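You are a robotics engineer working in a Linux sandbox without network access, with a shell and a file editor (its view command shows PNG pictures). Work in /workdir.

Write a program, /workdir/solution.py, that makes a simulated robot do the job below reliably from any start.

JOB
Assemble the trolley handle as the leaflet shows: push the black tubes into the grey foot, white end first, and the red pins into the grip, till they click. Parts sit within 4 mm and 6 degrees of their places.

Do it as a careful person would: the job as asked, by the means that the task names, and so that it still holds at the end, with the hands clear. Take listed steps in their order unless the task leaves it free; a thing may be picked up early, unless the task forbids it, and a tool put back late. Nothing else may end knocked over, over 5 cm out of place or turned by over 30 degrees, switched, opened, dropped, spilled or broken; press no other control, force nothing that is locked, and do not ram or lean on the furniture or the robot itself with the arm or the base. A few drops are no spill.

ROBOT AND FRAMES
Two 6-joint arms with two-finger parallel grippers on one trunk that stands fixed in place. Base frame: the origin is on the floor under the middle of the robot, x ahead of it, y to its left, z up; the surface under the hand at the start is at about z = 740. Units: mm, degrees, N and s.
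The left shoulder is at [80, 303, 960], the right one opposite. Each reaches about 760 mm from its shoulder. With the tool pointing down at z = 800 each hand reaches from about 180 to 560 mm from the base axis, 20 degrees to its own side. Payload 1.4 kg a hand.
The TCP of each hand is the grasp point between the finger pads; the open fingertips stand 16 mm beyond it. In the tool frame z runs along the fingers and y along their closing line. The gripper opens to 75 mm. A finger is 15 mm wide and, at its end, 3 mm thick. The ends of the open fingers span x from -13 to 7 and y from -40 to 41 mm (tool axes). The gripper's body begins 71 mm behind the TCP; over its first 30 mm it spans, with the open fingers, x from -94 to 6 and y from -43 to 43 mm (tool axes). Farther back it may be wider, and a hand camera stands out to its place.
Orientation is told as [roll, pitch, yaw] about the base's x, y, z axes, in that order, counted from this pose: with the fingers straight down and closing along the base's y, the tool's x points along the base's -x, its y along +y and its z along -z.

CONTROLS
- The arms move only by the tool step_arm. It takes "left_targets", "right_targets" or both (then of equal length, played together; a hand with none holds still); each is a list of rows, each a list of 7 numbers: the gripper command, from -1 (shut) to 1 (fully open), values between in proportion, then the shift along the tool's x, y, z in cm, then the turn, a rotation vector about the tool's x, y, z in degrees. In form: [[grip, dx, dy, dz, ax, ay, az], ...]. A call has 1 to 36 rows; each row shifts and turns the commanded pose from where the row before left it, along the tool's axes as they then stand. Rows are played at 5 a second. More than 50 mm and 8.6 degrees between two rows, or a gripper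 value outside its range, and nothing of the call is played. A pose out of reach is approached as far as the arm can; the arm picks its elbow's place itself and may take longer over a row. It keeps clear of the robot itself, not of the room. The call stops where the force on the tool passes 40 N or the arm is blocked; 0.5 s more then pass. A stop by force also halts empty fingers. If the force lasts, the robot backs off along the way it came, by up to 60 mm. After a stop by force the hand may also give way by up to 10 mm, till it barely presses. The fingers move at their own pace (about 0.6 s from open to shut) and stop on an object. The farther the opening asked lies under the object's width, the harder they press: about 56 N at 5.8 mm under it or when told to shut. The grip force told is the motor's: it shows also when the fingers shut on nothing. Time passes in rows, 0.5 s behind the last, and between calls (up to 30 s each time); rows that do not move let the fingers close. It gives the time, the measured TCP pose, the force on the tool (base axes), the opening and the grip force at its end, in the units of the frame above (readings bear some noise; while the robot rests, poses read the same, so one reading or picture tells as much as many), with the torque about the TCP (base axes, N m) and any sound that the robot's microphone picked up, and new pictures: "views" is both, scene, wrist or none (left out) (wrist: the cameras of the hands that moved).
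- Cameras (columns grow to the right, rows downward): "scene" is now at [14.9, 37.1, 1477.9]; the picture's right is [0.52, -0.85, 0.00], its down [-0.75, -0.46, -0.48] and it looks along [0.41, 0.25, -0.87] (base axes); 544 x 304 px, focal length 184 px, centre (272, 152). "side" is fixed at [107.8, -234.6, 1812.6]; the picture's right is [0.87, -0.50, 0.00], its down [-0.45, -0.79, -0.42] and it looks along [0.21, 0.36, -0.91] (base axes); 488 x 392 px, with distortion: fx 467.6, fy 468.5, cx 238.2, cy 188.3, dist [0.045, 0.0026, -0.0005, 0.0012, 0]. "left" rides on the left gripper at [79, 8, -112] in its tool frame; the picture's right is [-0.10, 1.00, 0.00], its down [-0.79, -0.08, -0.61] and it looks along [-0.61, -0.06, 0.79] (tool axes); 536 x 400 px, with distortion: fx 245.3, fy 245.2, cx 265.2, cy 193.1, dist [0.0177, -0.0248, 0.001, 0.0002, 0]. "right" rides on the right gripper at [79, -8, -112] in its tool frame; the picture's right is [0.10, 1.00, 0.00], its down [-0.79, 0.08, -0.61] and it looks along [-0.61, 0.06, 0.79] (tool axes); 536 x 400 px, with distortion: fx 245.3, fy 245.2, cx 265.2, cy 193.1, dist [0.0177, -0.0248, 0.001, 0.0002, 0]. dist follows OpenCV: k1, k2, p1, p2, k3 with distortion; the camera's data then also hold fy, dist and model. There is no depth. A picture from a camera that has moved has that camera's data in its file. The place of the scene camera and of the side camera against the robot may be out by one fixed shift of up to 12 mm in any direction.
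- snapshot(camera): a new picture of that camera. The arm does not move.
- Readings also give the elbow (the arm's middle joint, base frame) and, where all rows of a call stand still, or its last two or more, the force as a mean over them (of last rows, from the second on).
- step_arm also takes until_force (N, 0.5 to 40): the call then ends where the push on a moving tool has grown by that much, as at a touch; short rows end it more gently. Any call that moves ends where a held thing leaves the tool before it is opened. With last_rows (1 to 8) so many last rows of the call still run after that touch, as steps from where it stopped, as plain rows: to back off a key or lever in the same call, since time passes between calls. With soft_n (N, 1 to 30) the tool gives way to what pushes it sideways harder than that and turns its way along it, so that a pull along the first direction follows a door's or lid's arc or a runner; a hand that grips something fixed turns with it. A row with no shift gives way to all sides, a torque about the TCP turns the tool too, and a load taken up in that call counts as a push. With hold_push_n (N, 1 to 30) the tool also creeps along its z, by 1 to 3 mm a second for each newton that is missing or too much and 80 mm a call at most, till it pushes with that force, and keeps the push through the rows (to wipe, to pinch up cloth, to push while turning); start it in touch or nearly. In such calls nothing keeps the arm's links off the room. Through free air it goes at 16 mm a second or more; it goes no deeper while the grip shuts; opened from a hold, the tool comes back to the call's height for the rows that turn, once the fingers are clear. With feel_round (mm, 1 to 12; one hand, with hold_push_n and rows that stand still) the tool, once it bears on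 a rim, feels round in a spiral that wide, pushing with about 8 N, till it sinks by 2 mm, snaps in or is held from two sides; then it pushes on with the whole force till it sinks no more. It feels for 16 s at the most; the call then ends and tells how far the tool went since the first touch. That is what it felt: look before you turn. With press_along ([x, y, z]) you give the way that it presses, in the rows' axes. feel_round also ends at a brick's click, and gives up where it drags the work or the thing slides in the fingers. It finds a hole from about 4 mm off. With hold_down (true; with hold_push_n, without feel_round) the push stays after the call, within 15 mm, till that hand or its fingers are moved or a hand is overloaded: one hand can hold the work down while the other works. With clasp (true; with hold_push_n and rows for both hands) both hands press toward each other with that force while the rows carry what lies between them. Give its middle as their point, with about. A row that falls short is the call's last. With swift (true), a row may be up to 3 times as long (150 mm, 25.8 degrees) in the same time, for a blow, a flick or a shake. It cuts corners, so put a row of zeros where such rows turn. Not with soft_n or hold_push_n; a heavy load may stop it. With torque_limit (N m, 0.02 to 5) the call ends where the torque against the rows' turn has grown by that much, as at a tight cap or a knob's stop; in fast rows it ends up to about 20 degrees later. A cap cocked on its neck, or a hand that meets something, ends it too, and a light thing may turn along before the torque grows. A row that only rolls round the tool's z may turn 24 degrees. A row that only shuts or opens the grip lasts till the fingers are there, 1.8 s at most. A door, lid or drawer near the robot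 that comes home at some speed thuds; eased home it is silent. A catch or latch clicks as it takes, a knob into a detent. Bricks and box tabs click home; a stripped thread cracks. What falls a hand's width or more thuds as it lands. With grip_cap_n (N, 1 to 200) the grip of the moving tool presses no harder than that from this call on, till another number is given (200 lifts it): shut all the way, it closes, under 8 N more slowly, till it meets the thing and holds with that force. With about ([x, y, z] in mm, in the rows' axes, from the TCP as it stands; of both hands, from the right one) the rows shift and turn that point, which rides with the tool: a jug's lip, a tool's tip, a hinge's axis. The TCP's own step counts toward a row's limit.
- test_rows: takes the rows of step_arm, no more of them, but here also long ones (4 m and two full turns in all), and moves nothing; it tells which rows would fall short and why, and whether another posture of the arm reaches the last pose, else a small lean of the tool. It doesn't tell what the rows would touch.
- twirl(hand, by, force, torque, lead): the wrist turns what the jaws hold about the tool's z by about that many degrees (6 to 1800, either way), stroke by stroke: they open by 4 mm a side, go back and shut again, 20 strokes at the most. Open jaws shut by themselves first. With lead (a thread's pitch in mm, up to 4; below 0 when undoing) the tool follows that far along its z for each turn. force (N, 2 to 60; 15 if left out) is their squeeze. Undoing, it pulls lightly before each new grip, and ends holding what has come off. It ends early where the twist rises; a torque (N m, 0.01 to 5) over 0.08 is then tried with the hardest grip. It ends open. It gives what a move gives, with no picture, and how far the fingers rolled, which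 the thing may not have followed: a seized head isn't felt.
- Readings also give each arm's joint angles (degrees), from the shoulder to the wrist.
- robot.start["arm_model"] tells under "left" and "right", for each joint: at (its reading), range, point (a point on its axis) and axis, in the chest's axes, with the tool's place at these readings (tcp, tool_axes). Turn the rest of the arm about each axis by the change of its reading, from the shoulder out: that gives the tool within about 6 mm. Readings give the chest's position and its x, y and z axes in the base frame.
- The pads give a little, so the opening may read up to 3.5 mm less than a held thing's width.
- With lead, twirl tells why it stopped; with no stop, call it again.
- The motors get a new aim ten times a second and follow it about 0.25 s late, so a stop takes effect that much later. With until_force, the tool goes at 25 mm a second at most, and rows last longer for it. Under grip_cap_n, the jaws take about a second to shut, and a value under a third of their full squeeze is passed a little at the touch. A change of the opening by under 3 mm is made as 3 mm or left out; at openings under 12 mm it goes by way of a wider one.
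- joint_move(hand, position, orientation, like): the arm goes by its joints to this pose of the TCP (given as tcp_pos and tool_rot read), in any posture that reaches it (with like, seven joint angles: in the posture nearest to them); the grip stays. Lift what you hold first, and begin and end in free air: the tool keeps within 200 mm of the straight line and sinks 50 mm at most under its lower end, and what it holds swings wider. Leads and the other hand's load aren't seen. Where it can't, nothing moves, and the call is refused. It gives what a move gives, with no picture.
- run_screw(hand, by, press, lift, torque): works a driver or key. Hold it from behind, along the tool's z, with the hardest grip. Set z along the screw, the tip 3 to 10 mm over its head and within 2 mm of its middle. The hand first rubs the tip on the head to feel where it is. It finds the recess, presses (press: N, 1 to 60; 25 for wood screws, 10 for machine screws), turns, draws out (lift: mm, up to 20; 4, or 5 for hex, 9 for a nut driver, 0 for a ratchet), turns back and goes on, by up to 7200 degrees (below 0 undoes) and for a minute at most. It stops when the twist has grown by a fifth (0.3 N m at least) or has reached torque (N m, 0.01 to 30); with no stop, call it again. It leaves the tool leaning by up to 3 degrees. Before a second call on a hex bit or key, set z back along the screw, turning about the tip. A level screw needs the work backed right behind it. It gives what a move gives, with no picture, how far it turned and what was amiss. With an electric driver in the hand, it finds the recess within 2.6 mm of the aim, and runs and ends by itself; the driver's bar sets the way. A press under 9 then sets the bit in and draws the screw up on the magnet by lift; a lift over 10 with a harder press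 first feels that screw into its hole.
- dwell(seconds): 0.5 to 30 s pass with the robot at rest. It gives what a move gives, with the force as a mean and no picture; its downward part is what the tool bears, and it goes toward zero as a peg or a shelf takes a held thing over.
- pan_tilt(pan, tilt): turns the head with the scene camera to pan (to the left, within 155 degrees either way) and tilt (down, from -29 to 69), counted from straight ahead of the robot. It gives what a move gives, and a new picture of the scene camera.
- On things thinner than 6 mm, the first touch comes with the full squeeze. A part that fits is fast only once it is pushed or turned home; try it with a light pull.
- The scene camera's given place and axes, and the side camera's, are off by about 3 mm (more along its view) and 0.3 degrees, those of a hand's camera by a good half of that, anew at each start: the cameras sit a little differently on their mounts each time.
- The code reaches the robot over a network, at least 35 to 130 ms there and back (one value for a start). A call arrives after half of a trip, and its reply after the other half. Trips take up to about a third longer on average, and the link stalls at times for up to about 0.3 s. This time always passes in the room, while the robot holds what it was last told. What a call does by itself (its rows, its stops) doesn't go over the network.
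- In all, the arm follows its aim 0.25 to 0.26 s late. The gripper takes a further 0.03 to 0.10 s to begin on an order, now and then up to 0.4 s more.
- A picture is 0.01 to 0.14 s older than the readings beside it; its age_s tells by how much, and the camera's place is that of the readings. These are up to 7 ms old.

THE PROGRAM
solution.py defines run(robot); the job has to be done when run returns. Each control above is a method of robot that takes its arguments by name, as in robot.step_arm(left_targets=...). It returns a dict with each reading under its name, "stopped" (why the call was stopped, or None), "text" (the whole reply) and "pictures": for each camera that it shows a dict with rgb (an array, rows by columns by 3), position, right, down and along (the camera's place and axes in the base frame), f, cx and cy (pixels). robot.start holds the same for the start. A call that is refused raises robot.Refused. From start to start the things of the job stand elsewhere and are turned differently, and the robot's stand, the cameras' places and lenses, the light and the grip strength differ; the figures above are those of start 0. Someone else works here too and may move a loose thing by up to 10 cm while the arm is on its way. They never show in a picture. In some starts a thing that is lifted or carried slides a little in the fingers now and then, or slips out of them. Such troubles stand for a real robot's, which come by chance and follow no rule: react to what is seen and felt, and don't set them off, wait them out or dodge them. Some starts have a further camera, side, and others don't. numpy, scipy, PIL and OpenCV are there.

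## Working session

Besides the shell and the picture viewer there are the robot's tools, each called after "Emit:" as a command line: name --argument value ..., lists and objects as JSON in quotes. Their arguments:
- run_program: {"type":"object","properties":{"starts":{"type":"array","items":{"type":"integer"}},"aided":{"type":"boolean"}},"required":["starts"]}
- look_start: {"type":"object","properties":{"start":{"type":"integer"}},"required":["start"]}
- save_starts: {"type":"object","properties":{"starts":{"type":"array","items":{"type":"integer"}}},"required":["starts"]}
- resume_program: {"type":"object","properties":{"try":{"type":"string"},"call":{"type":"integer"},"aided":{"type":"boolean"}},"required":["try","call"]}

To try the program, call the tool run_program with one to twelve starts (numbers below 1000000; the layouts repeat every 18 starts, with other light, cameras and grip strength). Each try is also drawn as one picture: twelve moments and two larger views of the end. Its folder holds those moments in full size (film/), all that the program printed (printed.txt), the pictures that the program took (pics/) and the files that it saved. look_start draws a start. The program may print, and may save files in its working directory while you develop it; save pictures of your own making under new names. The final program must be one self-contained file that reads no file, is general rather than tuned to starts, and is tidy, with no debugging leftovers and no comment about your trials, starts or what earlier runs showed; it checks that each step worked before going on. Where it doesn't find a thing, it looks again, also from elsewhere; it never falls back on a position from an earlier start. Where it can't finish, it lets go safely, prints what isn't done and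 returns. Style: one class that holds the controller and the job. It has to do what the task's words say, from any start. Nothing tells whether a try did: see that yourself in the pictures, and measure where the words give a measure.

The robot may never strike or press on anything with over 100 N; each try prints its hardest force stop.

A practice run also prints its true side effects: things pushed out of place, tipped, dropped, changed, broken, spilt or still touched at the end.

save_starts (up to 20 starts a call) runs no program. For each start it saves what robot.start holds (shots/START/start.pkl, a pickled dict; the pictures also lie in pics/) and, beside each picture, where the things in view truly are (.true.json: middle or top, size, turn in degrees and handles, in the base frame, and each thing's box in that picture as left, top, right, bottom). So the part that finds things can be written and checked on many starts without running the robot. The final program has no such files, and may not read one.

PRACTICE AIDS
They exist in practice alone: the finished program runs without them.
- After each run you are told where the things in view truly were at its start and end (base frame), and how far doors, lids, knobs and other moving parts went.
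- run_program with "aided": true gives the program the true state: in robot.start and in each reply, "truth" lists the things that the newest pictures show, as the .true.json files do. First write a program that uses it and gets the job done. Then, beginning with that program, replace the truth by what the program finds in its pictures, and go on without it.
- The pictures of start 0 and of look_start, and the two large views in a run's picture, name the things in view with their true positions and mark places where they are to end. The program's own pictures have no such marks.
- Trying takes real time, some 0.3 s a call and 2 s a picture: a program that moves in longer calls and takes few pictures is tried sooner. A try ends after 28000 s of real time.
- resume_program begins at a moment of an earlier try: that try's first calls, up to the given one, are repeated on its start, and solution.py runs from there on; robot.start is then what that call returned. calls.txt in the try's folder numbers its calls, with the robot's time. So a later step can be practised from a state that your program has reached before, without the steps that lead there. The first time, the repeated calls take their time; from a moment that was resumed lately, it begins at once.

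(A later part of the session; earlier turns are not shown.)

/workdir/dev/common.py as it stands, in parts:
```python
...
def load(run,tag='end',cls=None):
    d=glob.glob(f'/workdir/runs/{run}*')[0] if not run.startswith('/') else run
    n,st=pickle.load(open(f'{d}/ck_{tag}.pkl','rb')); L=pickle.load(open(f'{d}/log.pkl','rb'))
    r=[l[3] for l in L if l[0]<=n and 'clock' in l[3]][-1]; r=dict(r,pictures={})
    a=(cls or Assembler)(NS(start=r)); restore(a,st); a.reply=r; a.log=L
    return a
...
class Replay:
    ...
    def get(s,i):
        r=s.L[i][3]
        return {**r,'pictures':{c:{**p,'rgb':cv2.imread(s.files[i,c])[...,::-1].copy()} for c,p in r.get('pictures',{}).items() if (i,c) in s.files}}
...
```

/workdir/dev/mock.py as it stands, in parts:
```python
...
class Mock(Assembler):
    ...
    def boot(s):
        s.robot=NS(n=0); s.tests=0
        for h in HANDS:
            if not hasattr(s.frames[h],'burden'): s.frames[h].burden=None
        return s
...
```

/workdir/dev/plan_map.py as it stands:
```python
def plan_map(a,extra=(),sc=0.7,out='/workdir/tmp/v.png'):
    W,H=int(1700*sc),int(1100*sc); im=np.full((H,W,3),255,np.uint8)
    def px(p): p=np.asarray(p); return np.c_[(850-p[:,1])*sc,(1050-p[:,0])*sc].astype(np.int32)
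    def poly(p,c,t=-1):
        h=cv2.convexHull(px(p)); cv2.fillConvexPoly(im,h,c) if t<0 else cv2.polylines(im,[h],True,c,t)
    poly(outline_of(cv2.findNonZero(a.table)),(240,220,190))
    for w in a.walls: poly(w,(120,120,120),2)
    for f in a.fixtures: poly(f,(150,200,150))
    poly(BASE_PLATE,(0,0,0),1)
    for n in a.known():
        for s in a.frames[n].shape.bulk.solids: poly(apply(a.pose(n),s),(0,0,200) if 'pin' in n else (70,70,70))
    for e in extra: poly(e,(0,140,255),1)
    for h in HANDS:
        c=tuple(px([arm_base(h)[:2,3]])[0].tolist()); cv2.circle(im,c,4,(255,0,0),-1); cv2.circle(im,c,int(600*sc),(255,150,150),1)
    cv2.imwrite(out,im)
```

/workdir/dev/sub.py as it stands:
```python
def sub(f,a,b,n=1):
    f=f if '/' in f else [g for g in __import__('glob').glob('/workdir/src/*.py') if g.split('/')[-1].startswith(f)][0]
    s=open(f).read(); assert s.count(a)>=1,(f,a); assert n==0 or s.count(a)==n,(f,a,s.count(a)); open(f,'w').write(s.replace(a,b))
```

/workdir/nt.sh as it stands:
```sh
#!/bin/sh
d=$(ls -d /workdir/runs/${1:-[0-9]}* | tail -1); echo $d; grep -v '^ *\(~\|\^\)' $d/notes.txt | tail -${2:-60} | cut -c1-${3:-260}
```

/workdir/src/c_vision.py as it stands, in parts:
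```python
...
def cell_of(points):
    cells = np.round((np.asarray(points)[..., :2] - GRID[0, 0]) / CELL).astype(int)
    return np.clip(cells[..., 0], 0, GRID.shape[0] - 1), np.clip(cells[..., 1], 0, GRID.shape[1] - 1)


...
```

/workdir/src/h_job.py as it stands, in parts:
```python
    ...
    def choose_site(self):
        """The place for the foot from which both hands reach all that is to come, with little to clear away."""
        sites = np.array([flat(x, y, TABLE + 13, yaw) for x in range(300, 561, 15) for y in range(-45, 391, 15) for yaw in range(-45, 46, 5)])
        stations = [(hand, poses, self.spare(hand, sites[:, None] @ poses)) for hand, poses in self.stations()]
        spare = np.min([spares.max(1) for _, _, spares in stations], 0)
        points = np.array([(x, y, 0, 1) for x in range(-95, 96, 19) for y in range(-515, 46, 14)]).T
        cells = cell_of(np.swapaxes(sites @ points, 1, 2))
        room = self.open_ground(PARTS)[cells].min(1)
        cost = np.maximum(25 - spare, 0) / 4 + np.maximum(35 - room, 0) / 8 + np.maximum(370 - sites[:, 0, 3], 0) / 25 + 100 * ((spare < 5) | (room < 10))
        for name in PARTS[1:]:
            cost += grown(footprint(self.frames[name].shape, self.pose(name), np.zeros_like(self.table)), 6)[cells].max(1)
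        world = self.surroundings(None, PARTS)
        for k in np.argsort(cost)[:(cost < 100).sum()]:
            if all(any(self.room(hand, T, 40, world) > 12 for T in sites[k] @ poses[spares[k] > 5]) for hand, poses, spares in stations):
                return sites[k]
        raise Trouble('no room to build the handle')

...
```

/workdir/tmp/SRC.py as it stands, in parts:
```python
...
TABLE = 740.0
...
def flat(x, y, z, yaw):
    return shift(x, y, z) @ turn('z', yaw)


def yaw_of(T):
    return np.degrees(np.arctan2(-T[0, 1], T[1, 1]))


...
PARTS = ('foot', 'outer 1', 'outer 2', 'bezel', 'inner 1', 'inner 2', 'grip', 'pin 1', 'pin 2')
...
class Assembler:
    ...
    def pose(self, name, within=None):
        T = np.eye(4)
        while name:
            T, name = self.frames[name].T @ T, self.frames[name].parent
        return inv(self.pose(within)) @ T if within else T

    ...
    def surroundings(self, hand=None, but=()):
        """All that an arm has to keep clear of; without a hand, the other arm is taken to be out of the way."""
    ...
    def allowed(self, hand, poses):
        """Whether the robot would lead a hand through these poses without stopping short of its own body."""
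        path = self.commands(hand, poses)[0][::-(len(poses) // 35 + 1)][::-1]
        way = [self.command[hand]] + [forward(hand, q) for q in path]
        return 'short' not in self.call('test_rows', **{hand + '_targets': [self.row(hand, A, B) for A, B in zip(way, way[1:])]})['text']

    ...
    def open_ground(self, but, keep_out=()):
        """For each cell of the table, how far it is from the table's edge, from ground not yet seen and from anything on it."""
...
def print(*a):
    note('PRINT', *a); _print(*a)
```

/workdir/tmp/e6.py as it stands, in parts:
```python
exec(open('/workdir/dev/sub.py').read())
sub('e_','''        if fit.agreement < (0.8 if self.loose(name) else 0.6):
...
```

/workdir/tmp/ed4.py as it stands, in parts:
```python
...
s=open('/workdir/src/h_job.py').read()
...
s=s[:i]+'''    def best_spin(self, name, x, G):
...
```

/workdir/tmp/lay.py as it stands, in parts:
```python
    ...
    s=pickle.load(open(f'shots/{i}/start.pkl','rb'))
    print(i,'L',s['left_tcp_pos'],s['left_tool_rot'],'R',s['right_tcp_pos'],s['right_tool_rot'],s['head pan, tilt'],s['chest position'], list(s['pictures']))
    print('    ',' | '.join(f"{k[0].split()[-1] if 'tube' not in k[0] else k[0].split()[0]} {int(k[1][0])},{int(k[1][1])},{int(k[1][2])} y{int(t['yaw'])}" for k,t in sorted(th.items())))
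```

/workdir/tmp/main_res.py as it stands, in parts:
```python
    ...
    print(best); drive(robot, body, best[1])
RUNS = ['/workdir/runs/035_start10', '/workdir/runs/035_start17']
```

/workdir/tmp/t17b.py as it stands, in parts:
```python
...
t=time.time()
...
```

Emit:
run_program --starts '[113,115,120,121,122,123,124,125,131,133,136,143]' --aided true

```text
start 113: the program ran to its end; ended at 1206 s after 794 calls; force stops 0; side effects: none; picture: runs/039_start113/film.png
truly, at the start (base frame, mm): handle foot middle [463.0, 338.0, 753.0], turned 18.0 degrees; guide bezel middle [390.0, 505.0, 753.0], turned 17.0 degrees; inner tube middle [242.0, -12.0, 747.0], turned 9.0 degrees; inner tube middle [359.0, -69.0, 747.0], turned 10.0 degrees; hand grip middle [443.0, -338.0, 753.0], turned 66.0 degrees; outer tube middle [242.0, 364.0, 749.0], turned 5.0 degrees; outer tube middle [324.0, 217.0, 749.0], turned -2.0 degrees; lock pin middle [476.0, -121.0, 748.0], turned 160.0 degrees; lock pin middle [377.0, 107.0, 748.0], turned -169.0 degrees; pin block middle [278.0, -265.0, 750.0], turned -90.0 degrees
truly, at the end (base frame, mm): handle foot middle [390.0, 320.0, 753.0], turned -3.0 degrees; guide bezel middle [377.0, 102.0, 753.0], turned -3.0 degrees; inner tube middle [317.0, 187.0, 753.0], turned -3.0 degrees; inner tube middle [447.0, 180.0, 753.0], turned -3.0 degrees; hand grip middle [374.0, 38.0, 753.0], turned -93.0 degrees; outer tube middle [319.0, 217.0, 753.0], turned -3.0 degrees; outer tube middle [449.0, 210.0, 753.0], turned -3.0 degrees; lock pin middle [310.0, 66.0, 759.0], turned -103.0 degrees; lock pin middle [440.0, 60.0, 759.0], turned -44.0 degrees; pin block middle [278.0, -265.0, 750.0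], turned -90.0 degrees
DONE

start 115: the program ran to its end; ended at 530 s after 500 calls; force stops 0; side effects: th foot is still touched; picture: runs/039_start115/film.png
truly, at the start (base frame, mm): handle foot middle [381.0, 379.0, 753.0], turned 36.0 degrees; guide bezel middle [419.0, 513.0, 753.0], turned -26.0 degrees; inner tube middle [182.0, -19.0, 747.0], turned 10.0 degrees; inner tube middle [250.0, -33.0, 747.0], turned -3.0 degrees; hand grip middle [372.0, 79.0, 753.0], turned -71.0 degrees; outer tube middle [196.0, 387.0, 749.0], turned -1.0 degrees; outer tube middle [252.0, 335.0, 749.0], turned 4.0 degrees; lock pin middle [498.0, -97.0, 748.0], turned 102.0 degrees; lock pin middle [498.0, 63.0, 748.0], turned 4.0 degrees; pin block middle [228.0, -265.0, 750.0], turned -90.0 degrees
truly, at the end (base frame, mm): handle foot middle [355.0, 355.0, 753.0], turned -6.0 degrees; guide bezel middle [419.0, 513.0, 753.0], turned -26.0 degrees; inner tube middle [182.0, -19.0, 747.0], turned 10.0 degrees; inner tube middle [250.0, -33.0, 747.0], turned -3.0 degrees; hand grip middle [411.0, -303.0, 753.0], turned -95.0 degrees; outer tube middle [196.0, 387.0, 749.0], turned -1.0 degrees; outer tube middle [280.0, 252.0, 751.0], turned -6.0 degrees; lock pin middle [498.0, -97.0, 748.0], turned 102.0 degrees; lock pin middle [498.0, 63.0, 748.0], turned 4.0 degrees; leaflet middle [679.0, 178.0, 873.0], turned -90.0 degrees; pin block middle [228.0, -265.0, 750.0], turned -90.0 degrees
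Trouble: no free way for the right hand
Trouble: no free way for the right hand
Trouble: no free way for the right hand
Trouble: no free way for the right hand
Trouble: no free way for the right hand
Trouble: no free way for the right hand
Trouble: no free way for the right hand
Trouble: no free way for the right hand
EXC Trouble('gave up') drive:2027 > body:2069 > must:2058

start 120: the program ran to its end; ended at 1122 s after 679 calls; force stops 0; side effects: none; picture: runs/039_start120/film.png
truly, at the start (base frame, mm): handle foot middle [475.0, 341.0, 753.0], turned -6.0 degrees; guide bezel middle [573.0, 470.0, 753.0], turned -15.0 degrees; inner tube middle [298.0, -53.0, 747.0], turned 5.0 degrees; inner tube middle [444.0, -158.0, 747.0], turned -3.0 degrees; hand grip middle [608.0, -329.0, 753.0], turned 163.0 degrees; outer tube middle [310.0, 319.0, 749.0], turned 0.0 degrees; outer tube middle [445.0, 169.0, 749.0], turned -29.0 degrees; lock pin middle [306.0, -382.0, 748.0], turned 142.0 degrees; lock pin middle [545.0, -159.0, 748.0], turned 100.0 degrees; pin block middle [328.0, -315.0, 750.0], turned -90.0 degrees; leaflet middle [689.0, 47.0, 873.0], turned -94.0 degrees
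truly, at the end (base frame, mm): handle foot middle [464.0, 270.0, 753.0], turned -5.0 degrees; guide bezel middle [445.0, 52.0, 753.0], turned -5.0 degrees; inner tube middle [387.0, 139.0, 753.0], turned -5.0 degrees; inner tube middle [517.0, 127.0, 753.0], turned -5.0 degrees; hand grip middle [440.0, -13.0, 753.0], turned -95.0 degrees; outer tube middle [390.0, 169.0, 753.0], turned -5.0 degrees; outer tube middle [519.0, 157.0, 753.0], turned -5.0 degrees; lock pin middle [377.0, 19.0, 760.0], turned -156.0 degrees; lock pin middle [507.0, 7.0, 760.0], turned -31.0 degrees; pin block middle [328.0, -315.0, 750.0], turned -90.0 degrees
DONE

start 121: the program ran to its end; ended at 1470 s after 893 calls; force stops 0; side effects: none; picture: runs/039_start121/film.png
truly, at the start (base frame, mm): handle foot middle [510.0, 347.0, 753.0], turned 33.0 degrees; guide bezel middle [508.0, 532.0, 753.0], turned -24.0 degrees; inner tube middle [284.0, -31.0, 747.0], turned 3.0 degrees; inner tube middle [351.0, -61.0, 747.0], turned -9.0 degrees; hand grip middle [547.0, -85.0, 753.0], turned -79.0 degrees; outer tube middle [277.0, 335.0, 749.0], turned -1.0 degrees; outer tube middle [356.0, 329.0, 749.0], turned -15.0 degrees; lock pin middle [443.0, 8.0, 748.0], turned 64.0 degrees; lock pin middle [450.0, -252.0, 748.0], turned 175.0 degrees; pin block middle [328.0, -265.0, 750.0], turned -90.0 degrees; leaflet middle [752.0, 132.0, 873.0], turned -91.0 degrees
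truly, at the end (base frame, mm): handle foot middle [414.0, 315.0, 753.0], turned 2.0 degrees; guide bezel middle [420.0, 95.0, 753.0], turned 2.0 degrees; inner tube middle [353.0, 176.0, 753.0], turned 2.0 degrees; inner tube middle [483.0, 179.0, 753.0], turned 2.0 degrees; hand grip middle [423.0, 32.0, 753.0], turned -88.0 degrees; outer tube middle [352.0, 206.0, 753.0], turned 2.0 degrees; outer tube middle [482.0, 209.0, 753.0], turned 2.0 degrees; lock pin middle [357.0, 55.0, 759.0], turned 162.0 degrees; lock pin middle [487.0, 59.0, 760.0], turned -87.0 degrees; pin block middle [328.0, -265.0, 750.0], turned -90.0 degrees
DONE

start 122: the program ran to its end; ended at 1174 s after 684 calls; force stops 0; side effects: none; picture: runs/039_start122/film.png
truly, at the start (base frame, mm): handle foot middle [520.0, 373.0, 753.0], turned -30.0 degrees; guide bezel middle [594.0, 512.0, 753.0], turned 17.0 degrees; inner tube middle [291.0, -79.0, 747.0], turned 8.0 degrees; inner tube middle [417.0, 75.0, 747.0], turned -18.0 degrees; hand grip middle [602.0, -192.0, 753.0], turned -165.0 degrees; outer tube middle [280.0, 290.0, 749.0], turned -1.0 degrees; outer tube middle [354.0, 354.0, 749.0], turned -7.0 degrees; lock pin middle [397.0, -339.0, 748.0], turned 176.0 degrees; lock pin middle [526.0, 3.0, 748.0], turned -109.0 degrees; pin block middle [328.0, -265.0, 750.0], turned -90.0 degrees
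truly, at the end (base frame, mm): handle foot middle [415.0, 318.0, 753.0], turned -4.0 degrees; guide bezel middle [400.0, 101.0, 753.0], turned -4.0 degrees; inner tube middle [341.0, 185.0, 753.0], turned -4.0 degrees; inner tube middle [471.0, 177.0, 753.0], turned -4.0 degrees; hand grip middle [397.0, 35.0, 753.0], turned -93.0 degrees; outer tube middle [343.0, 216.0, 753.0], turned -4.0 degrees; outer tube middle [473.0, 207.0, 753.0], turned -4.0 degrees; lock pin middle [333.0, 65.0, 760.0], turned -84.0 degrees; lock pin middle [463.0, 57.0, 760.0], turned -64.0 degrees; pin block middle [328.0, -265.0, 750.0], turned -90.0 degrees
Trouble: the pin 1 is not where it was
DONE

start 123: the program ran to its end; ended at 1074 s after 795 calls; force stops 1, the hardest at 40 N; side effects: none; picture: runs/039_start123/film.png
truly, at the start (base frame, mm): handle foot middle [428.0, 387.0, 753.0], turned -32.0 degrees; guide bezel middle [426.0, 530.0, 753.0], turned 2.0 degrees; inner tube middle [256.0, 17.0, 747.0], turned -5.0 degrees; inner tube middle [313.0, -43.0, 747.0], turned -1.0 degrees; hand grip middle [416.0, 110.0, 753.0], turned 21.0 degrees; outer tube middle [253.0, 312.0, 749.0], turned -3.0 degrees; outer tube middle [306.0, 340.0, 749.0], turned 3.0 degrees; lock pin middle [362.0, -189.0, 748.0], turned -67.0 degrees; lock pin middle [418.0, -309.0, 748.0], turned 136.0 degrees; pin block middle [278.0, -265.0, 750.0], turned -90.0 degrees
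truly, at the end (base frame, mm): handle foot middle [388.0, 250.0, 753.0], turned 14.0 degrees; guide bezel middle [431.0, -25.0, 753.0], turned 13.0 degrees; inner tube middle [256.0, 17.0, 747.0], turned -5.0 degrees; inner tube middle [378.0, -411.0, 747.0], turned -60.0 degrees; hand grip middle [293.0, -372.0, 753.0], turned -65.0 degrees; outer tube middle [350.0, 131.0, 751.0], turned 14.0 degrees; outer tube middle [476.0, 162.0, 751.0], turned 14.0 degrees; lock pin middle [362.0, -189.0, 748.0], turned -67.0 degrees; lock pin middle [418.0, -309.0, 748.0], turned 136.0 degrees; leaflet middle [673.0, 33.0, 873.0], turned -77.0 degrees; pin block middle [278.0, -265.0, 750.0], turned -90.0 degrees
Trouble: stopped in row 6 (right hand): the held thing left the tool; the commanded pose is now the measured one
Trouble: stopped in row 7 (left hand): the held thing left the tool; the commanded pose is now the measured one
Trouble: stopped in row 2 (right hand): the force on the tool passed its limit at 40 N (the readings are from after the stop); the commanded pose is now the measured one
Trouble: the jaws did not close on the foot
Trouble: the jaws did not close on the foot
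Trouble: the jaws did not close on the foot
Trouble: the jaws did not close on the foot
Trouble: no way to take the foot
Trouble: stopped in row 7 (right hand): the held thing left the tool; the commanded pose is now the measured one
EXC Trouble('gave up') drive:2027 > body:2069 > must:2058

start 124: the program ran to its end; ended at 1136 s after 679 calls; force stops 0; side effects: none; picture: runs/039_start124/film.png
truly, at the start (base frame, mm): handle foot middle [507.0, 241.0, 753.0], turned -3.0 degrees; guide bezel middle [445.0, 373.0, 753.0], turned 6.0 degrees; inner tube middle [286.0, -189.0, 747.0], turned 7.0 degrees; inner tube middle [347.0, -222.0, 747.0], turned 3.0 degrees; hand grip middle [490.0, -270.0, 753.0], turned 89.0 degrees; outer tube middle [288.0, 226.0, 749.0], turned -13.0 degrees; outer tube middle [391.0, 78.0, 749.0], turned -13.0 degrees; lock pin middle [687.0, -375.0, 748.0], turned 64.0 degrees; lock pin middle [271.0, -487.0, 748.0], turned -128.0 degrees; pin block middle [328.0, -415.0, 750.0], turned -90.0 degrees; leaflet middle [751.0, 72.0, 873.0], turned -99.0 degrees
truly, at the end (base frame, mm): handle foot middle [451.0, 212.0, 753.0], turned 5.0 degrees; guide bezel middle [470.0, -6.0, 753.0], turned 5.0 degrees; inner tube middle [398.0, 69.0, 753.0], turned 5.0 degrees; inner tube middle [528.0, 81.0, 753.0], turned 5.0 degrees; hand grip middle [475.0, -70.0, 753.0], turned -85.0 degrees; outer tube middle [396.0, 99.0, 753.0], turned 5.0 degrees; outer tube middle [525.0, 111.0, 753.0], turned 5.0 degrees; lock pin middle [538.0, -39.0, 760.0], turned 114.0 degrees; lock pin middle [408.0, -51.0, 760.0], turned -87.0 degrees; pin block middle [328.0, -415.0, 750.0], turned -90.0 degrees
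DONE

start 125: the program ran to its end; ended at 185 s after 108 calls; force stops 0; side effects: none; picture: runs/039_start125/film.png
truly, at the start (base frame, mm): handle foot middle [687.0, 54.0, 753.0], turned -26.0 degrees; guide bezel middle [781.0, 163.0, 753.0], turned -68.0 degrees; inner tube middle [247.0, -85.0, 747.0], turned -38.0 degrees; inner tube middle [332.0, -188.0, 747.0], turned -59.0 degrees; hand grip middle [278.0, -545.0, 753.0], turned -36.0 degrees; outer tube middle [513.0, 173.0, 749.0], turned -51.0 degrees; outer tube middle [602.0, 176.0, 749.0], turned -45.0 degrees; lock pin middle [538.0, -194.0, 748.0], turned 140.0 degrees; lock pin middle [416.0, -220.0, 748.0], turned -164.0 degrees; leaflet middle [728.0, -265.0, 873.0], turned -140.0 degrees
truly, at the end (base frame, mm): handle foot middle [687.0, 54.0, 753.0], turned -26.0 degrees; guide bezel middle [781.0, 163.0, 753.0], turned -68.0 degrees; inner tube middle [247.0, -85.0, 747.0], turned -38.0 degrees; inner tube middle [332.0, -188.0, 747.0], turned -59.0 degrees; hand grip middle [278.0, -545.0, 753.0], turned -36.0 degrees; outer tube middle [513.0, 173.0, 749.0], turned -51.0 degrees; outer tube middle [602.0, 176.0, 749.0], turned -45.0 degrees; lock pin middle [538.0, -194.0, 748.0], turned 140.0 degrees; lock pin middle [416.0, -220.0, 748.0], turned -164.0 degrees; leaflet middle [728.0, -265.0, 873.0], turned -140.0 degrees; tape measure middle [382.0, -735.0, 773.0], turned -110.0 degrees
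Trouble: no room to build the handle
Trouble: no room to build the handle
Trouble: no room to build the handle
Trouble: no room to build the handle
Trouble: no room to build the handle
Trouble: no room to build the handle
Trouble: no room to build the handle
Trouble: no room to build the handle
EXC Trouble('gave up') drive:2027 > body:2066 > must:2058

start 131: the program ran to its end; ended at 1356 s after 996 calls; force stops 0; side effects: none; picture: runs/039_start131/film.png
truly, at the start (base frame, mm): handle foot middle [463.0, 338.0, 753.0], turned 18.0 degrees; guide bezel middle [390.0, 504.0, 753.0], turned 17.0 degrees; inner tube middle [242.0, -12.0, 747.0], turned 9.0 degrees; inner tube middle [359.0, -69.0, 747.0], turned 10.0 degrees; hand grip middle [443.0, -338.0, 753.0], turned 66.0 degrees; outer tube middle [242.0, 363.0, 749.0], turned 5.0 degrees; outer tube middle [324.0, 217.0, 749.0], turned -2.0 degrees; lock pin middle [476.0, -121.0, 748.0], turned 160.0 degrees; lock pin middle [377.0, 107.0, 748.0], turned -169.0 degrees; pin block middle [278.0, -265.0, 750.0], turned -90.0 degrees
truly, at the end (base frame, mm): handle foot middle [418.0, 307.0, 753.0], turned -8.0 degrees; guide bezel middle [386.0, 91.0, 753.0], turned -9.0 degrees; inner tube middle [334.0, 181.0, 753.0], turned -8.0 degrees; inner tube middle [462.0, 162.0, 753.0], turned -8.0 degrees; hand grip middle [376.0, 27.0, 753.0], turned -99.0 degrees; outer tube middle [338.0, 211.0, 753.0], turned -8.0 degrees; outer tube middle [466.0, 192.0, 753.0], turned -8.0 degrees; lock pin middle [444.0, 43.0, 760.0], turned -91.0 degrees; lock pin middle [316.0, 62.0, 759.0], turned -56.0 degrees; pin block middle [278.0, -265.0, 750.0], turned -90.0 degrees
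Trouble: the pin 2 has shifted in the fingers
DONE

start 133: the program ran to its end; ended at 1775 s after 1292 calls; force stops 0; side effects: none; picture: runs/039_start133/film.png
truly, at the start (base frame, mm): handle foot middle [381.0, 379.0, 753.0], turned 36.0 degrees; guide bezel middle [419.0, 513.0, 753.0], turned -26.0 degrees; inner tube middle [182.0, -19.0, 747.0], turned 10.0 degrees; inner tube middle [250.0, -33.0, 747.0], turned -3.0 degrees; hand grip middle [372.0, 79.0, 753.0], turned -71.0 degrees; outer tube middle [196.0, 387.0, 749.0], turned -1.0 degrees; outer tube middle [252.0, 335.0, 749.0], turned 4.0 degrees; lock pin middle [498.0, -97.0, 748.0], turned 102.0 degrees; lock pin middle [498.0, 63.0, 748.0], turned 4.0 degrees; pin block middle [228.0, -265.0, 750.0], turned -90.0 degrees; leaflet middle [679.0, 178.0, 873.0], turned -90.0 degrees
truly, at the end (base frame, mm): handle foot middle [404.0, 289.0, 753.0], turned -9.0 degrees; guide bezel middle [372.0, 72.0, 753.0], turned -8.0 degrees; inner tube middle [320.0, 163.0, 753.0], turned -9.0 degrees; inner tube middle [448.0, 143.0, 753.0], turned -8.0 degrees; hand grip middle [363.0, 9.0, 753.0], turned -99.0 degrees; outer tube middle [453.0, 173.0, 753.0], turned -9.0 degrees; outer tube middle [324.0, 192.0, 753.0], turned -9.0 degrees; lock pin middle [302.0, 44.0, 760.0], turned -12.0 degrees; lock pin middle [431.0, 24.0, 759.0], turned -116.0 degrees; pin block middle [228.0, -265.0, 750.0], turned -90.0 degrees
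Trouble: stopped in row 4 (right hand): the held thing left the tool; the commanded pose is now the measured one
Trouble: stopped in row 3 (right hand): the held thing left the tool; the commanded pose is now the measured one
Trouble: the bezel does not find its way in
Trouble: stopped in row 7 (right hand): the held thing left the tool; the commanded pose is now the measured one
Trouble: the grip is not home
DONE

start 136: the program ran to its end; ended at 1257 s after 2343 calls; force stops 0; side effects: none; picture: runs/039_start136/film.png
truly, at the start (base frame, mm): handle foot middle [379.0, 319.0, 753.0], turned 10.0 degrees; guide bezel middle [391.0, 522.0, 753.0], turned 19.0 degrees; inner tube middle [304.0, 19.0, 747.0], turned -5.0 degrees; inner tube middle [176.0, -14.0, 747.0], turned 2.0 degrees; hand grip middle [437.0, -21.0, 753.0], turned 20.0 degrees; outer tube middle [183.0, 254.0, 749.0], turned -9.0 degrees; outer tube middle [255.0, 330.0, 749.0], turned 3.0 degrees; lock pin middle [459.0, -223.0, 748.0], turned -142.0 degrees; lock pin middle [233.0, -139.0, 748.0], turned -55.0 degrees; pin block middle [228.0, -265.0, 750.0], turned -90.0 degrees; leaflet middle [657.0, 147.0, 873.0], turned -79.0 degrees
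truly, at the end (base frame, mm): handle foot middle [383.0, 332.0, 753.0], turned 6.0 degrees; guide bezel middle [405.0, 115.0, 753.0], turned 6.0 degrees; inner tube middle [332.0, 189.0, 753.0], turned 6.0 degrees; inner tube middle [176.0, -14.0, 747.0], turned 2.0 degrees; hand grip middle [462.0, -297.0, 753.0], turned -85.0 degrees; outer tube middle [458.0, 232.0, 753.0], turned 6.0 degrees; outer tube middle [329.0, 219.0, 753.0], turned 6.0 degrees; lock pin middle [459.0, -223.0, 748.0], turned -142.0 degrees; lock pin middle [233.0, -139.0, 748.0], turned -55.0 degrees; pin block middle [228.0, -265.0, 750.0], turned -90.0 degrees
Trouble: the outer 1 has moved
Trouble: stopped in row 14 (left hand): the held thing left the tool; the commanded pose is now the measured one
Trouble: cannot get the inner 2 into the right hand
Trouble: cannot get the inner 2 into the right hand
Trouble: cannot get the inner 2 into the right hand
Trouble: cannot get the inner 2 into the right hand
Trouble: cannot get the inner 2 into the right hand
Trouble: cannot get the inner 2 into the right hand
Trouble: cannot get the inner 2 into the right hand
Trouble: cannot get the inner 2 into the right hand
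EXC Trouble('gave up') drive:2027 > body:2069 > must:2058

start 143: the program ran to its end; ended at 172 s after 103 calls; force stops 0; side effects: none; picture: runs/039_start143/film.png
truly, at the start (base frame, mm): handle foot middle [687.0, 54.0, 753.0], turned -26.0 degrees; guide bezel middle [781.0, 163.0, 753.0], turned -68.0 degrees; inner tube middle [247.0, -85.0, 747.0], turned -38.0 degrees; inner tube middle [332.0, -188.0, 747.0], turned -59.0 degrees; hand grip middle [278.0, -545.0, 753.0], turned -36.0 degrees; outer tube middle [513.0, 173.0, 749.0], turned -51.0 degrees; outer tube middle [602.0, 176.0, 749.0], turned -45.0 degrees; lock pin middle [538.0, -194.0, 748.0], turned 140.0 degrees; lock pin middle [416.0, -220.0, 748.0], turned -164.0 degrees; leaflet middle [728.0, -265.0, 873.0], turned -140.0 degrees
truly, at the end (base frame, mm): handle foot middle [687.0, 54.0, 753.0], turned -26.0 degrees; guide bezel middle [781.0, 163.0, 753.0], turned -68.0 degrees; inner tube middle [247.0, -85.0, 747.0], turned -38.0 degrees; inner tube middle [332.0, -188.0, 747.0], turned -59.0 degrees; hand grip middle [278.0, -545.0, 753.0], turned -36.0 degrees; outer tube middle [513.0, 173.0, 749.0], turned -51.0 degrees; outer tube middle [602.0, 176.0, 749.0], turned -45.0 degrees; lock pin middle [538.0, -194.0, 748.0], turned 140.0 degrees; lock pin middle [416.0, -220.0, 748.0], turned -164.0 degrees; leaflet middle [728.0, -265.0, 873.0], turned -140.0 degrees; tape measure middle [382.0, -735.0, 773.0], turned -110.0 degrees
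Trouble: no room to build the handle
Trouble: no room to build the handle
Trouble: no room to build the handle
Trouble: no room to build the handle
Trouble: no room to build the handle
Trouble: no room to build the handle
Trouble: no room to build the handle
Trouble: no room to build the handle
EXC Trouble('gave up') drive:2027 > body:2066 > must:2058
```

```bash
cd /workdir; cat > tmp/t.py <<'E'
exec(open('/workdir/dev/mock.py').read()); exec(open('/workdir/dev/plan_map.py').read())
ims=[]
for run in ('039_start125','039_start143'):
    a=load(run,'end',Mock).boot(); plan_map(a,sc=0.38); im=cv2.imread('tmp/v.png')
    g=(np.clip(a.open_ground(PARTS),0,40)*6).astype(np.uint8)[::-1,::-1]
    f=sorted(glob.glob(f'runs/{run}/pics/*scene.png'))[1]; sc=cv2.imread(f)
    ims.append(np.hstack([im,cv2.cvtColor(cv2.resize(g,(600,im.shape[0])),cv2.COLOR_GRAY2BGR),cv2.resize(sc,(748,im.shape[0]))]))
    print([ (np.ptp(s[:,2]),s.mean(0).round()) for s in a.fixtures])
cv2.imwrite('tmp/v.png',np.vstack(ims))
E
python3 tmp/t.py
```

```text
[(np.float64(270.0), array([ 714., -250.,  875.]))]
[(np.float64(270.0), array([ 712., -255.,  875.]))]
```

View /workdir/tmp/v.png

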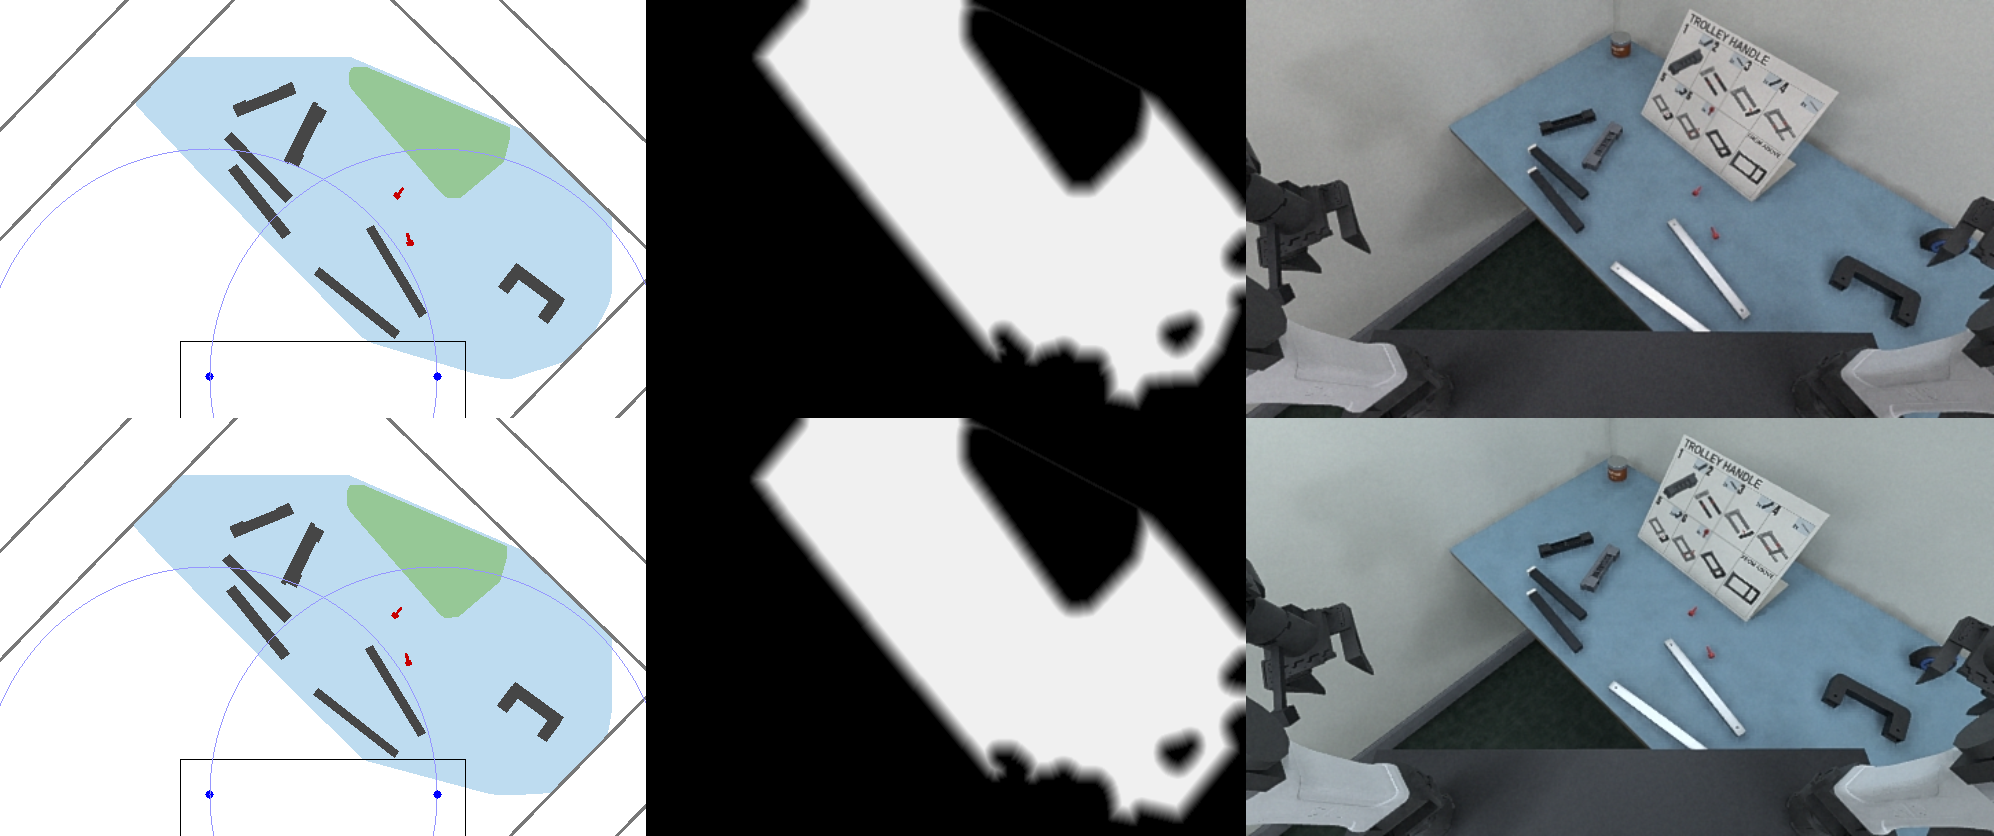

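```bash
cd /workdir && cat > tmp/t.py <<'E'
exec(open('/workdir/dev/mock.py').read())
for run in ('039_start125','039_start143','035_start17'):
    a=load(run,'survey',Mock).boot(); self=a
    print([t for l in a.log for t in l[3].get('truth',[]) if t['name']=='leaflet'][0]); print(a.fixtures[0][:len(a.fixtures[0])//2,:2].tolist())
    sites = np.array([flat(x, y, TABLE + 13, yaw) for x in range(300, 561, 15) for y in range(-45, 391, 15) for yaw in range(-45, 46, 5)])
    stations = [(hand, poses, self.spare(hand, sites[:, None] @ poses)) for hand, poses in self.stations()]
    spare = np.min([spares.max(1) for _, _, spares in stations], 0)
    points = np.array([(x, y, 0, 1) for x in range(-95, 96, 19) for y in range(-515, 46, 14)]).T
    cells = cell_of(np.swapaxes(sites @ points, 1, 2))
    room = self.open_ground(PARTS)[cells].min(1)
    world = self.surroundings(None, PARTS)
    ks=np.flatnonzero((spare>3)&(room>3)); print(run,len(ks),((spare>5)&(room>10)).sum()); out=[]
    for k in ks:
        r=[max([self.room(hand, T, 40, world) for T in sites[k] @ poses[spares[k] > 3]]) for hand, poses, spares in stations]
        out.append((round(min(r)),int(np.argmin(r)),round(spare[k]),round(room[k]),*sites[k][:2,3].astype(int).tolist(),round(yaw_of(sites[k]))))
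    print(sorted(out)[::-1][:10])
E
time python3 tmp/t.py
```

```text
{'name': 'leaflet', 'centre': [728.0, -265.0, 873.0], 'size': [420.0, 193.0, 265.0], 'yaw': -140.0, 'tilt': 0, 'foot_top_z': [740.0, 1005.0]}
[[625.0, -475.0], [530.0, -362.5], [530.0, -327.5], [532.5, -322.5], [555.0, -300.0], [815.0, -77.5], [827.5, -70.0], [857.5, -70.0], [870.0, -75.0], [872.5, -80.0], [872.5, -115.0], [715.0, -490.0], [685.0, -490.0]]
039_start125 12 0
[(35, 4, 6, 5, 435, 15, -15), (30, 7, 10, 7, 420, 0, -10), (29, 4, 4, 7, 405, -15, -10), (23, 4, 11, 5, 420, 0, -15), (21, 7, 10, 7, 435, 15, -10), (14, 4, 9, 5, 405, -15, -15), (10, 4, 8, 4, 420, 0, -20), (6, 7, 5, 9, 420, 0, -5), (-2, 11, 10, 4, 405, -15, -20), (-8, 7, 9, 9, 435, 15, -5)]
{'name': 'leaflet', 'centre': [728.0, -265.0, 873.0], 'size': [420.0, 193.0, 265.0], 'yaw': -140.0, 'tilt': 0, 'foot_top_z': [740.0, 1005.0]}
[[620.0, -465.0], [527.5, -357.5], [525.0, -320.0], [535.0, -307.5], [802.5, -75.0], [820.0, -65.0], [857.5, -65.0], [872.5, -72.5], [872.5, -107.5], [712.5, -482.5], [682.5, -482.5]]
039_start143 14 1
[(35, 4, 8, 4, 435, 30, -15), (29, 4, 8, 4, 405, 0, -10), (29, 4, 4, 14, 405, -15, -10), (26, 7, 14, 4, 420, 15, -10), (23, 4, 13, 4, 420, 15, -15), (22, 7, 4, 14, 420, 0, -10), (16, 7, 11, 5, 435, 30, -10), (14, 4, 4, 12, 405, -15, -15), (12, 7, 4, 5, 405, 0, -5), (2, 7, 8, 5, 420, 15, -5)]
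{'name': 'leaflet', 'centre': [728.0, -265.0, 873.0], 'size': [420.0, 193.0, 265.0], 'yaw': -140.0, 'tilt': 0, 'foot_top_z': [740.0, 1005.0]}
[[622.5, -472.5], [540.0, -377.5], [525.0, -355.0], [525.0, -325.0], [530.0, -315.0], [795.0, -85.0], [825.0, -67.5], [857.5, -67.5], [872.5, -72.5], [872.5, -102.5], [707.5, -477.5], [670.0, -477.5]]
035_start17 11 3
[(29, 4, 4, 12, 405, -15, -10), (25, 7, 8, 12, 420, 0, -10), (15, 7, 4, 4, 405, 0, -5), (14, 4, 8, 10, 405, -15, -15), (1, 7, 8, 4, 420, 15, -5), (1, 7, 5, 14, 420, 0, -5), (-6, 7, 13, 4, 435, 30, -5), (-12, 17, 6, 9, 390, -30, -20), (-12, 13, 11, 4, 450, 45, -5), (-14, 7, 7, 14, 435, 15, -5)]
real	0m5.503s
user	0m4.999s
sys	0m0.448s
```

```bash
cd /workdir && cat > tmp/e1.py <<'E'
exec(open('/workdir/dev/sub.py').read())
sub('h_',"""        cost = np.maximum(25 - spare, 0) / 4 + np.maximum(35 - room, 0) / 8 + np.maximum(370 - sites[:, 0, 3], 0) / 25 + 100 * ((spare < 5) | (room < 10))
""","""        cost = np.maximum(25 - spare, 0) / 4 + np.maximum(35 - room, 0) / 8 + np.maximum(370 - sites[:, 0, 3], 0) / 25
        cost += np.maximum(10 - room, 0) + np.maximum(8 - spare, 0) + 100 * ((spare < 4) | (room < 2))
""")
sub('h_',"""        for k in np.argsort(cost)[:(cost < 100).sum()]:
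            if all(any(self.room(hand, T, 40, world) > 12 for T in sites[k] @ poses[spares[k] > 5]) for hand, poses, spares in stations):
""","""        for margin, k in product((12, 2), np.argsort(cost)[:(cost < 100).sum()]):
            if all(any(self.room(hand, T, 40, world) > margin for T in sites[k] @ poses[spares[k] > 4]) for hand, poses, spares in stations):
""")
E
python3 tmp/e1.py; ./nt.sh 039_start115 900 200 | grep -vE '^ *(true|shove|press)' | head -50;  cat > tmp/t.py <<'E'
exec(open('/workdir/dev/mock.py').read()); exec(open('/workdir/dev/plan_map.py').read())
for run in ('039_start125','039_start143','035_start17'):
    a=load(run,'survey',Mock).boot(); s=a.choose_site(); print(s[:3,3],yaw_of(s))
a=load('039_start115','end',Mock).boot(); plan_map(a,sc=0.5)
for n,name,kw,r in a.log[-34:-26]: print(n,name,r['text'][:120].replace('\n',' ') if name=='test_rows' else (r['right_tcp_pos'],r['right_tool_rot']))
print(a.pose('right'),a.pose('left')[:3,3])
E
python3 tmp/t.py
```

```text
/workdir/runs/039_start115
[0 0s] survey
[0 0s] overview
[33 69s] search
[33 69s] overview
CK survey call 44 t 92.6
[44 93s] shift_part left foot
[46 100s] grasp left foot
[60 121s] release left
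site [405. 315. 753.] -5.0
CK foot call 64 t 126.8
[64 127s] join outer 1 -65.0
[72 132s] shift_part right grip
[72 132s] grasp right grip
[87 159s] release right
[91 165s] fetch outer 1
[92 165s] grasp right outer 1
[105 186s] grasp left foot
[119 207s] engage outer 1 -65.0
[143 238s] slide outer 1 -65.0 2
[144 241s] release right
[147 246s] snap_home outer 1 -65.0
PRINT Trouble: no free way for the right hand
   at Trouble attempt:1929 > fit_next:1948 > join:1909 > snap_home:1805 > travel:1206
[196 247s] recover
[196 247s] release left
[199 262s] search
[199 262s] join outer 1 -65.0
review outer 1 1.5
[202 270s] grasp left foot
[215 291s] snap_home outer 1 -65.0
PRINT Trouble: no free way for the right hand
   at Trouble attempt:1929 > fit_next:1948 > join:1909 > snap_home:1805 > travel:1206
[257 292s] recover
[257 292s] release left
[260 305s] search
[260 305s] join outer 1 -65.0
review outer 1 1.2
[265 316s] grasp left foot
[278 336s] snap_home outer 1 -65.0
PRINT Trouble: no free way for the right hand
   at Trouble attempt:1929 > fit_next:1948 > join:1909 > snap_home:1805 > travel:1206
[320 337s] recover
[320 337s] release left
[323 350s] search
[323 350s] join outer 1 -65.0
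review outer 1 1.2
[328 361s] grasp left foot
[341 382s] snap_home outer 1 -65.0
PRINT Trouble: no free way for the right hand
[435.  15. 753.] -10.0
[405. -15. 753.] -10.0
[420.   0. 753.] -10.0
467 test_rows right hand would fall short: row 28, 29 (row 28: the arm would meet the robot's body; short by 7.0 mm and 0.0 degrees; n
468 test_rows right hand would fall short: row 28, 29 (row 28: the arm would meet the robot's body; short by 7.0 mm and 0.0 degrees; n
469 test_rows right hand would fall short: row 28, 29 (row 28: the arm would meet the robot's body; short by 11.0 mm and 0.0 degrees; 
470 test_rows right hand would fall short: row 20 (row 20: the arm would meet the robot's body; short by 20.0 mm and 0.0 degrees; no c
471 test_rows right hand would fall short: row 29, 30 (row 29: the arm would meet the robot's body; short by 14.0 mm and 0.0 degrees; 
472 test_rows right hand would fall short: row 21 (row 21: the arm would meet the robot's body; short by 24.0 mm and 0.0 degrees; no c
473 test_rows right hand would fall short: row 33, 34 (row 33: the arm would meet the robot's body; short by 22.0 mm and 0.0 degrees; 
474 test_rows right hand would fall short: row 23 (row 23: the arm would meet the robot's body; short by 29.0 mm and 0.0 degrees; no c
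[[ -0.2  -1.    0.1 270.2]
 [ -0.9   0.3   0.3 143. ]
 [ -0.3   0.   -0.9 812.7]
 [  0.    0.    0.    1. ]] [335.5 359.  760.7]
```

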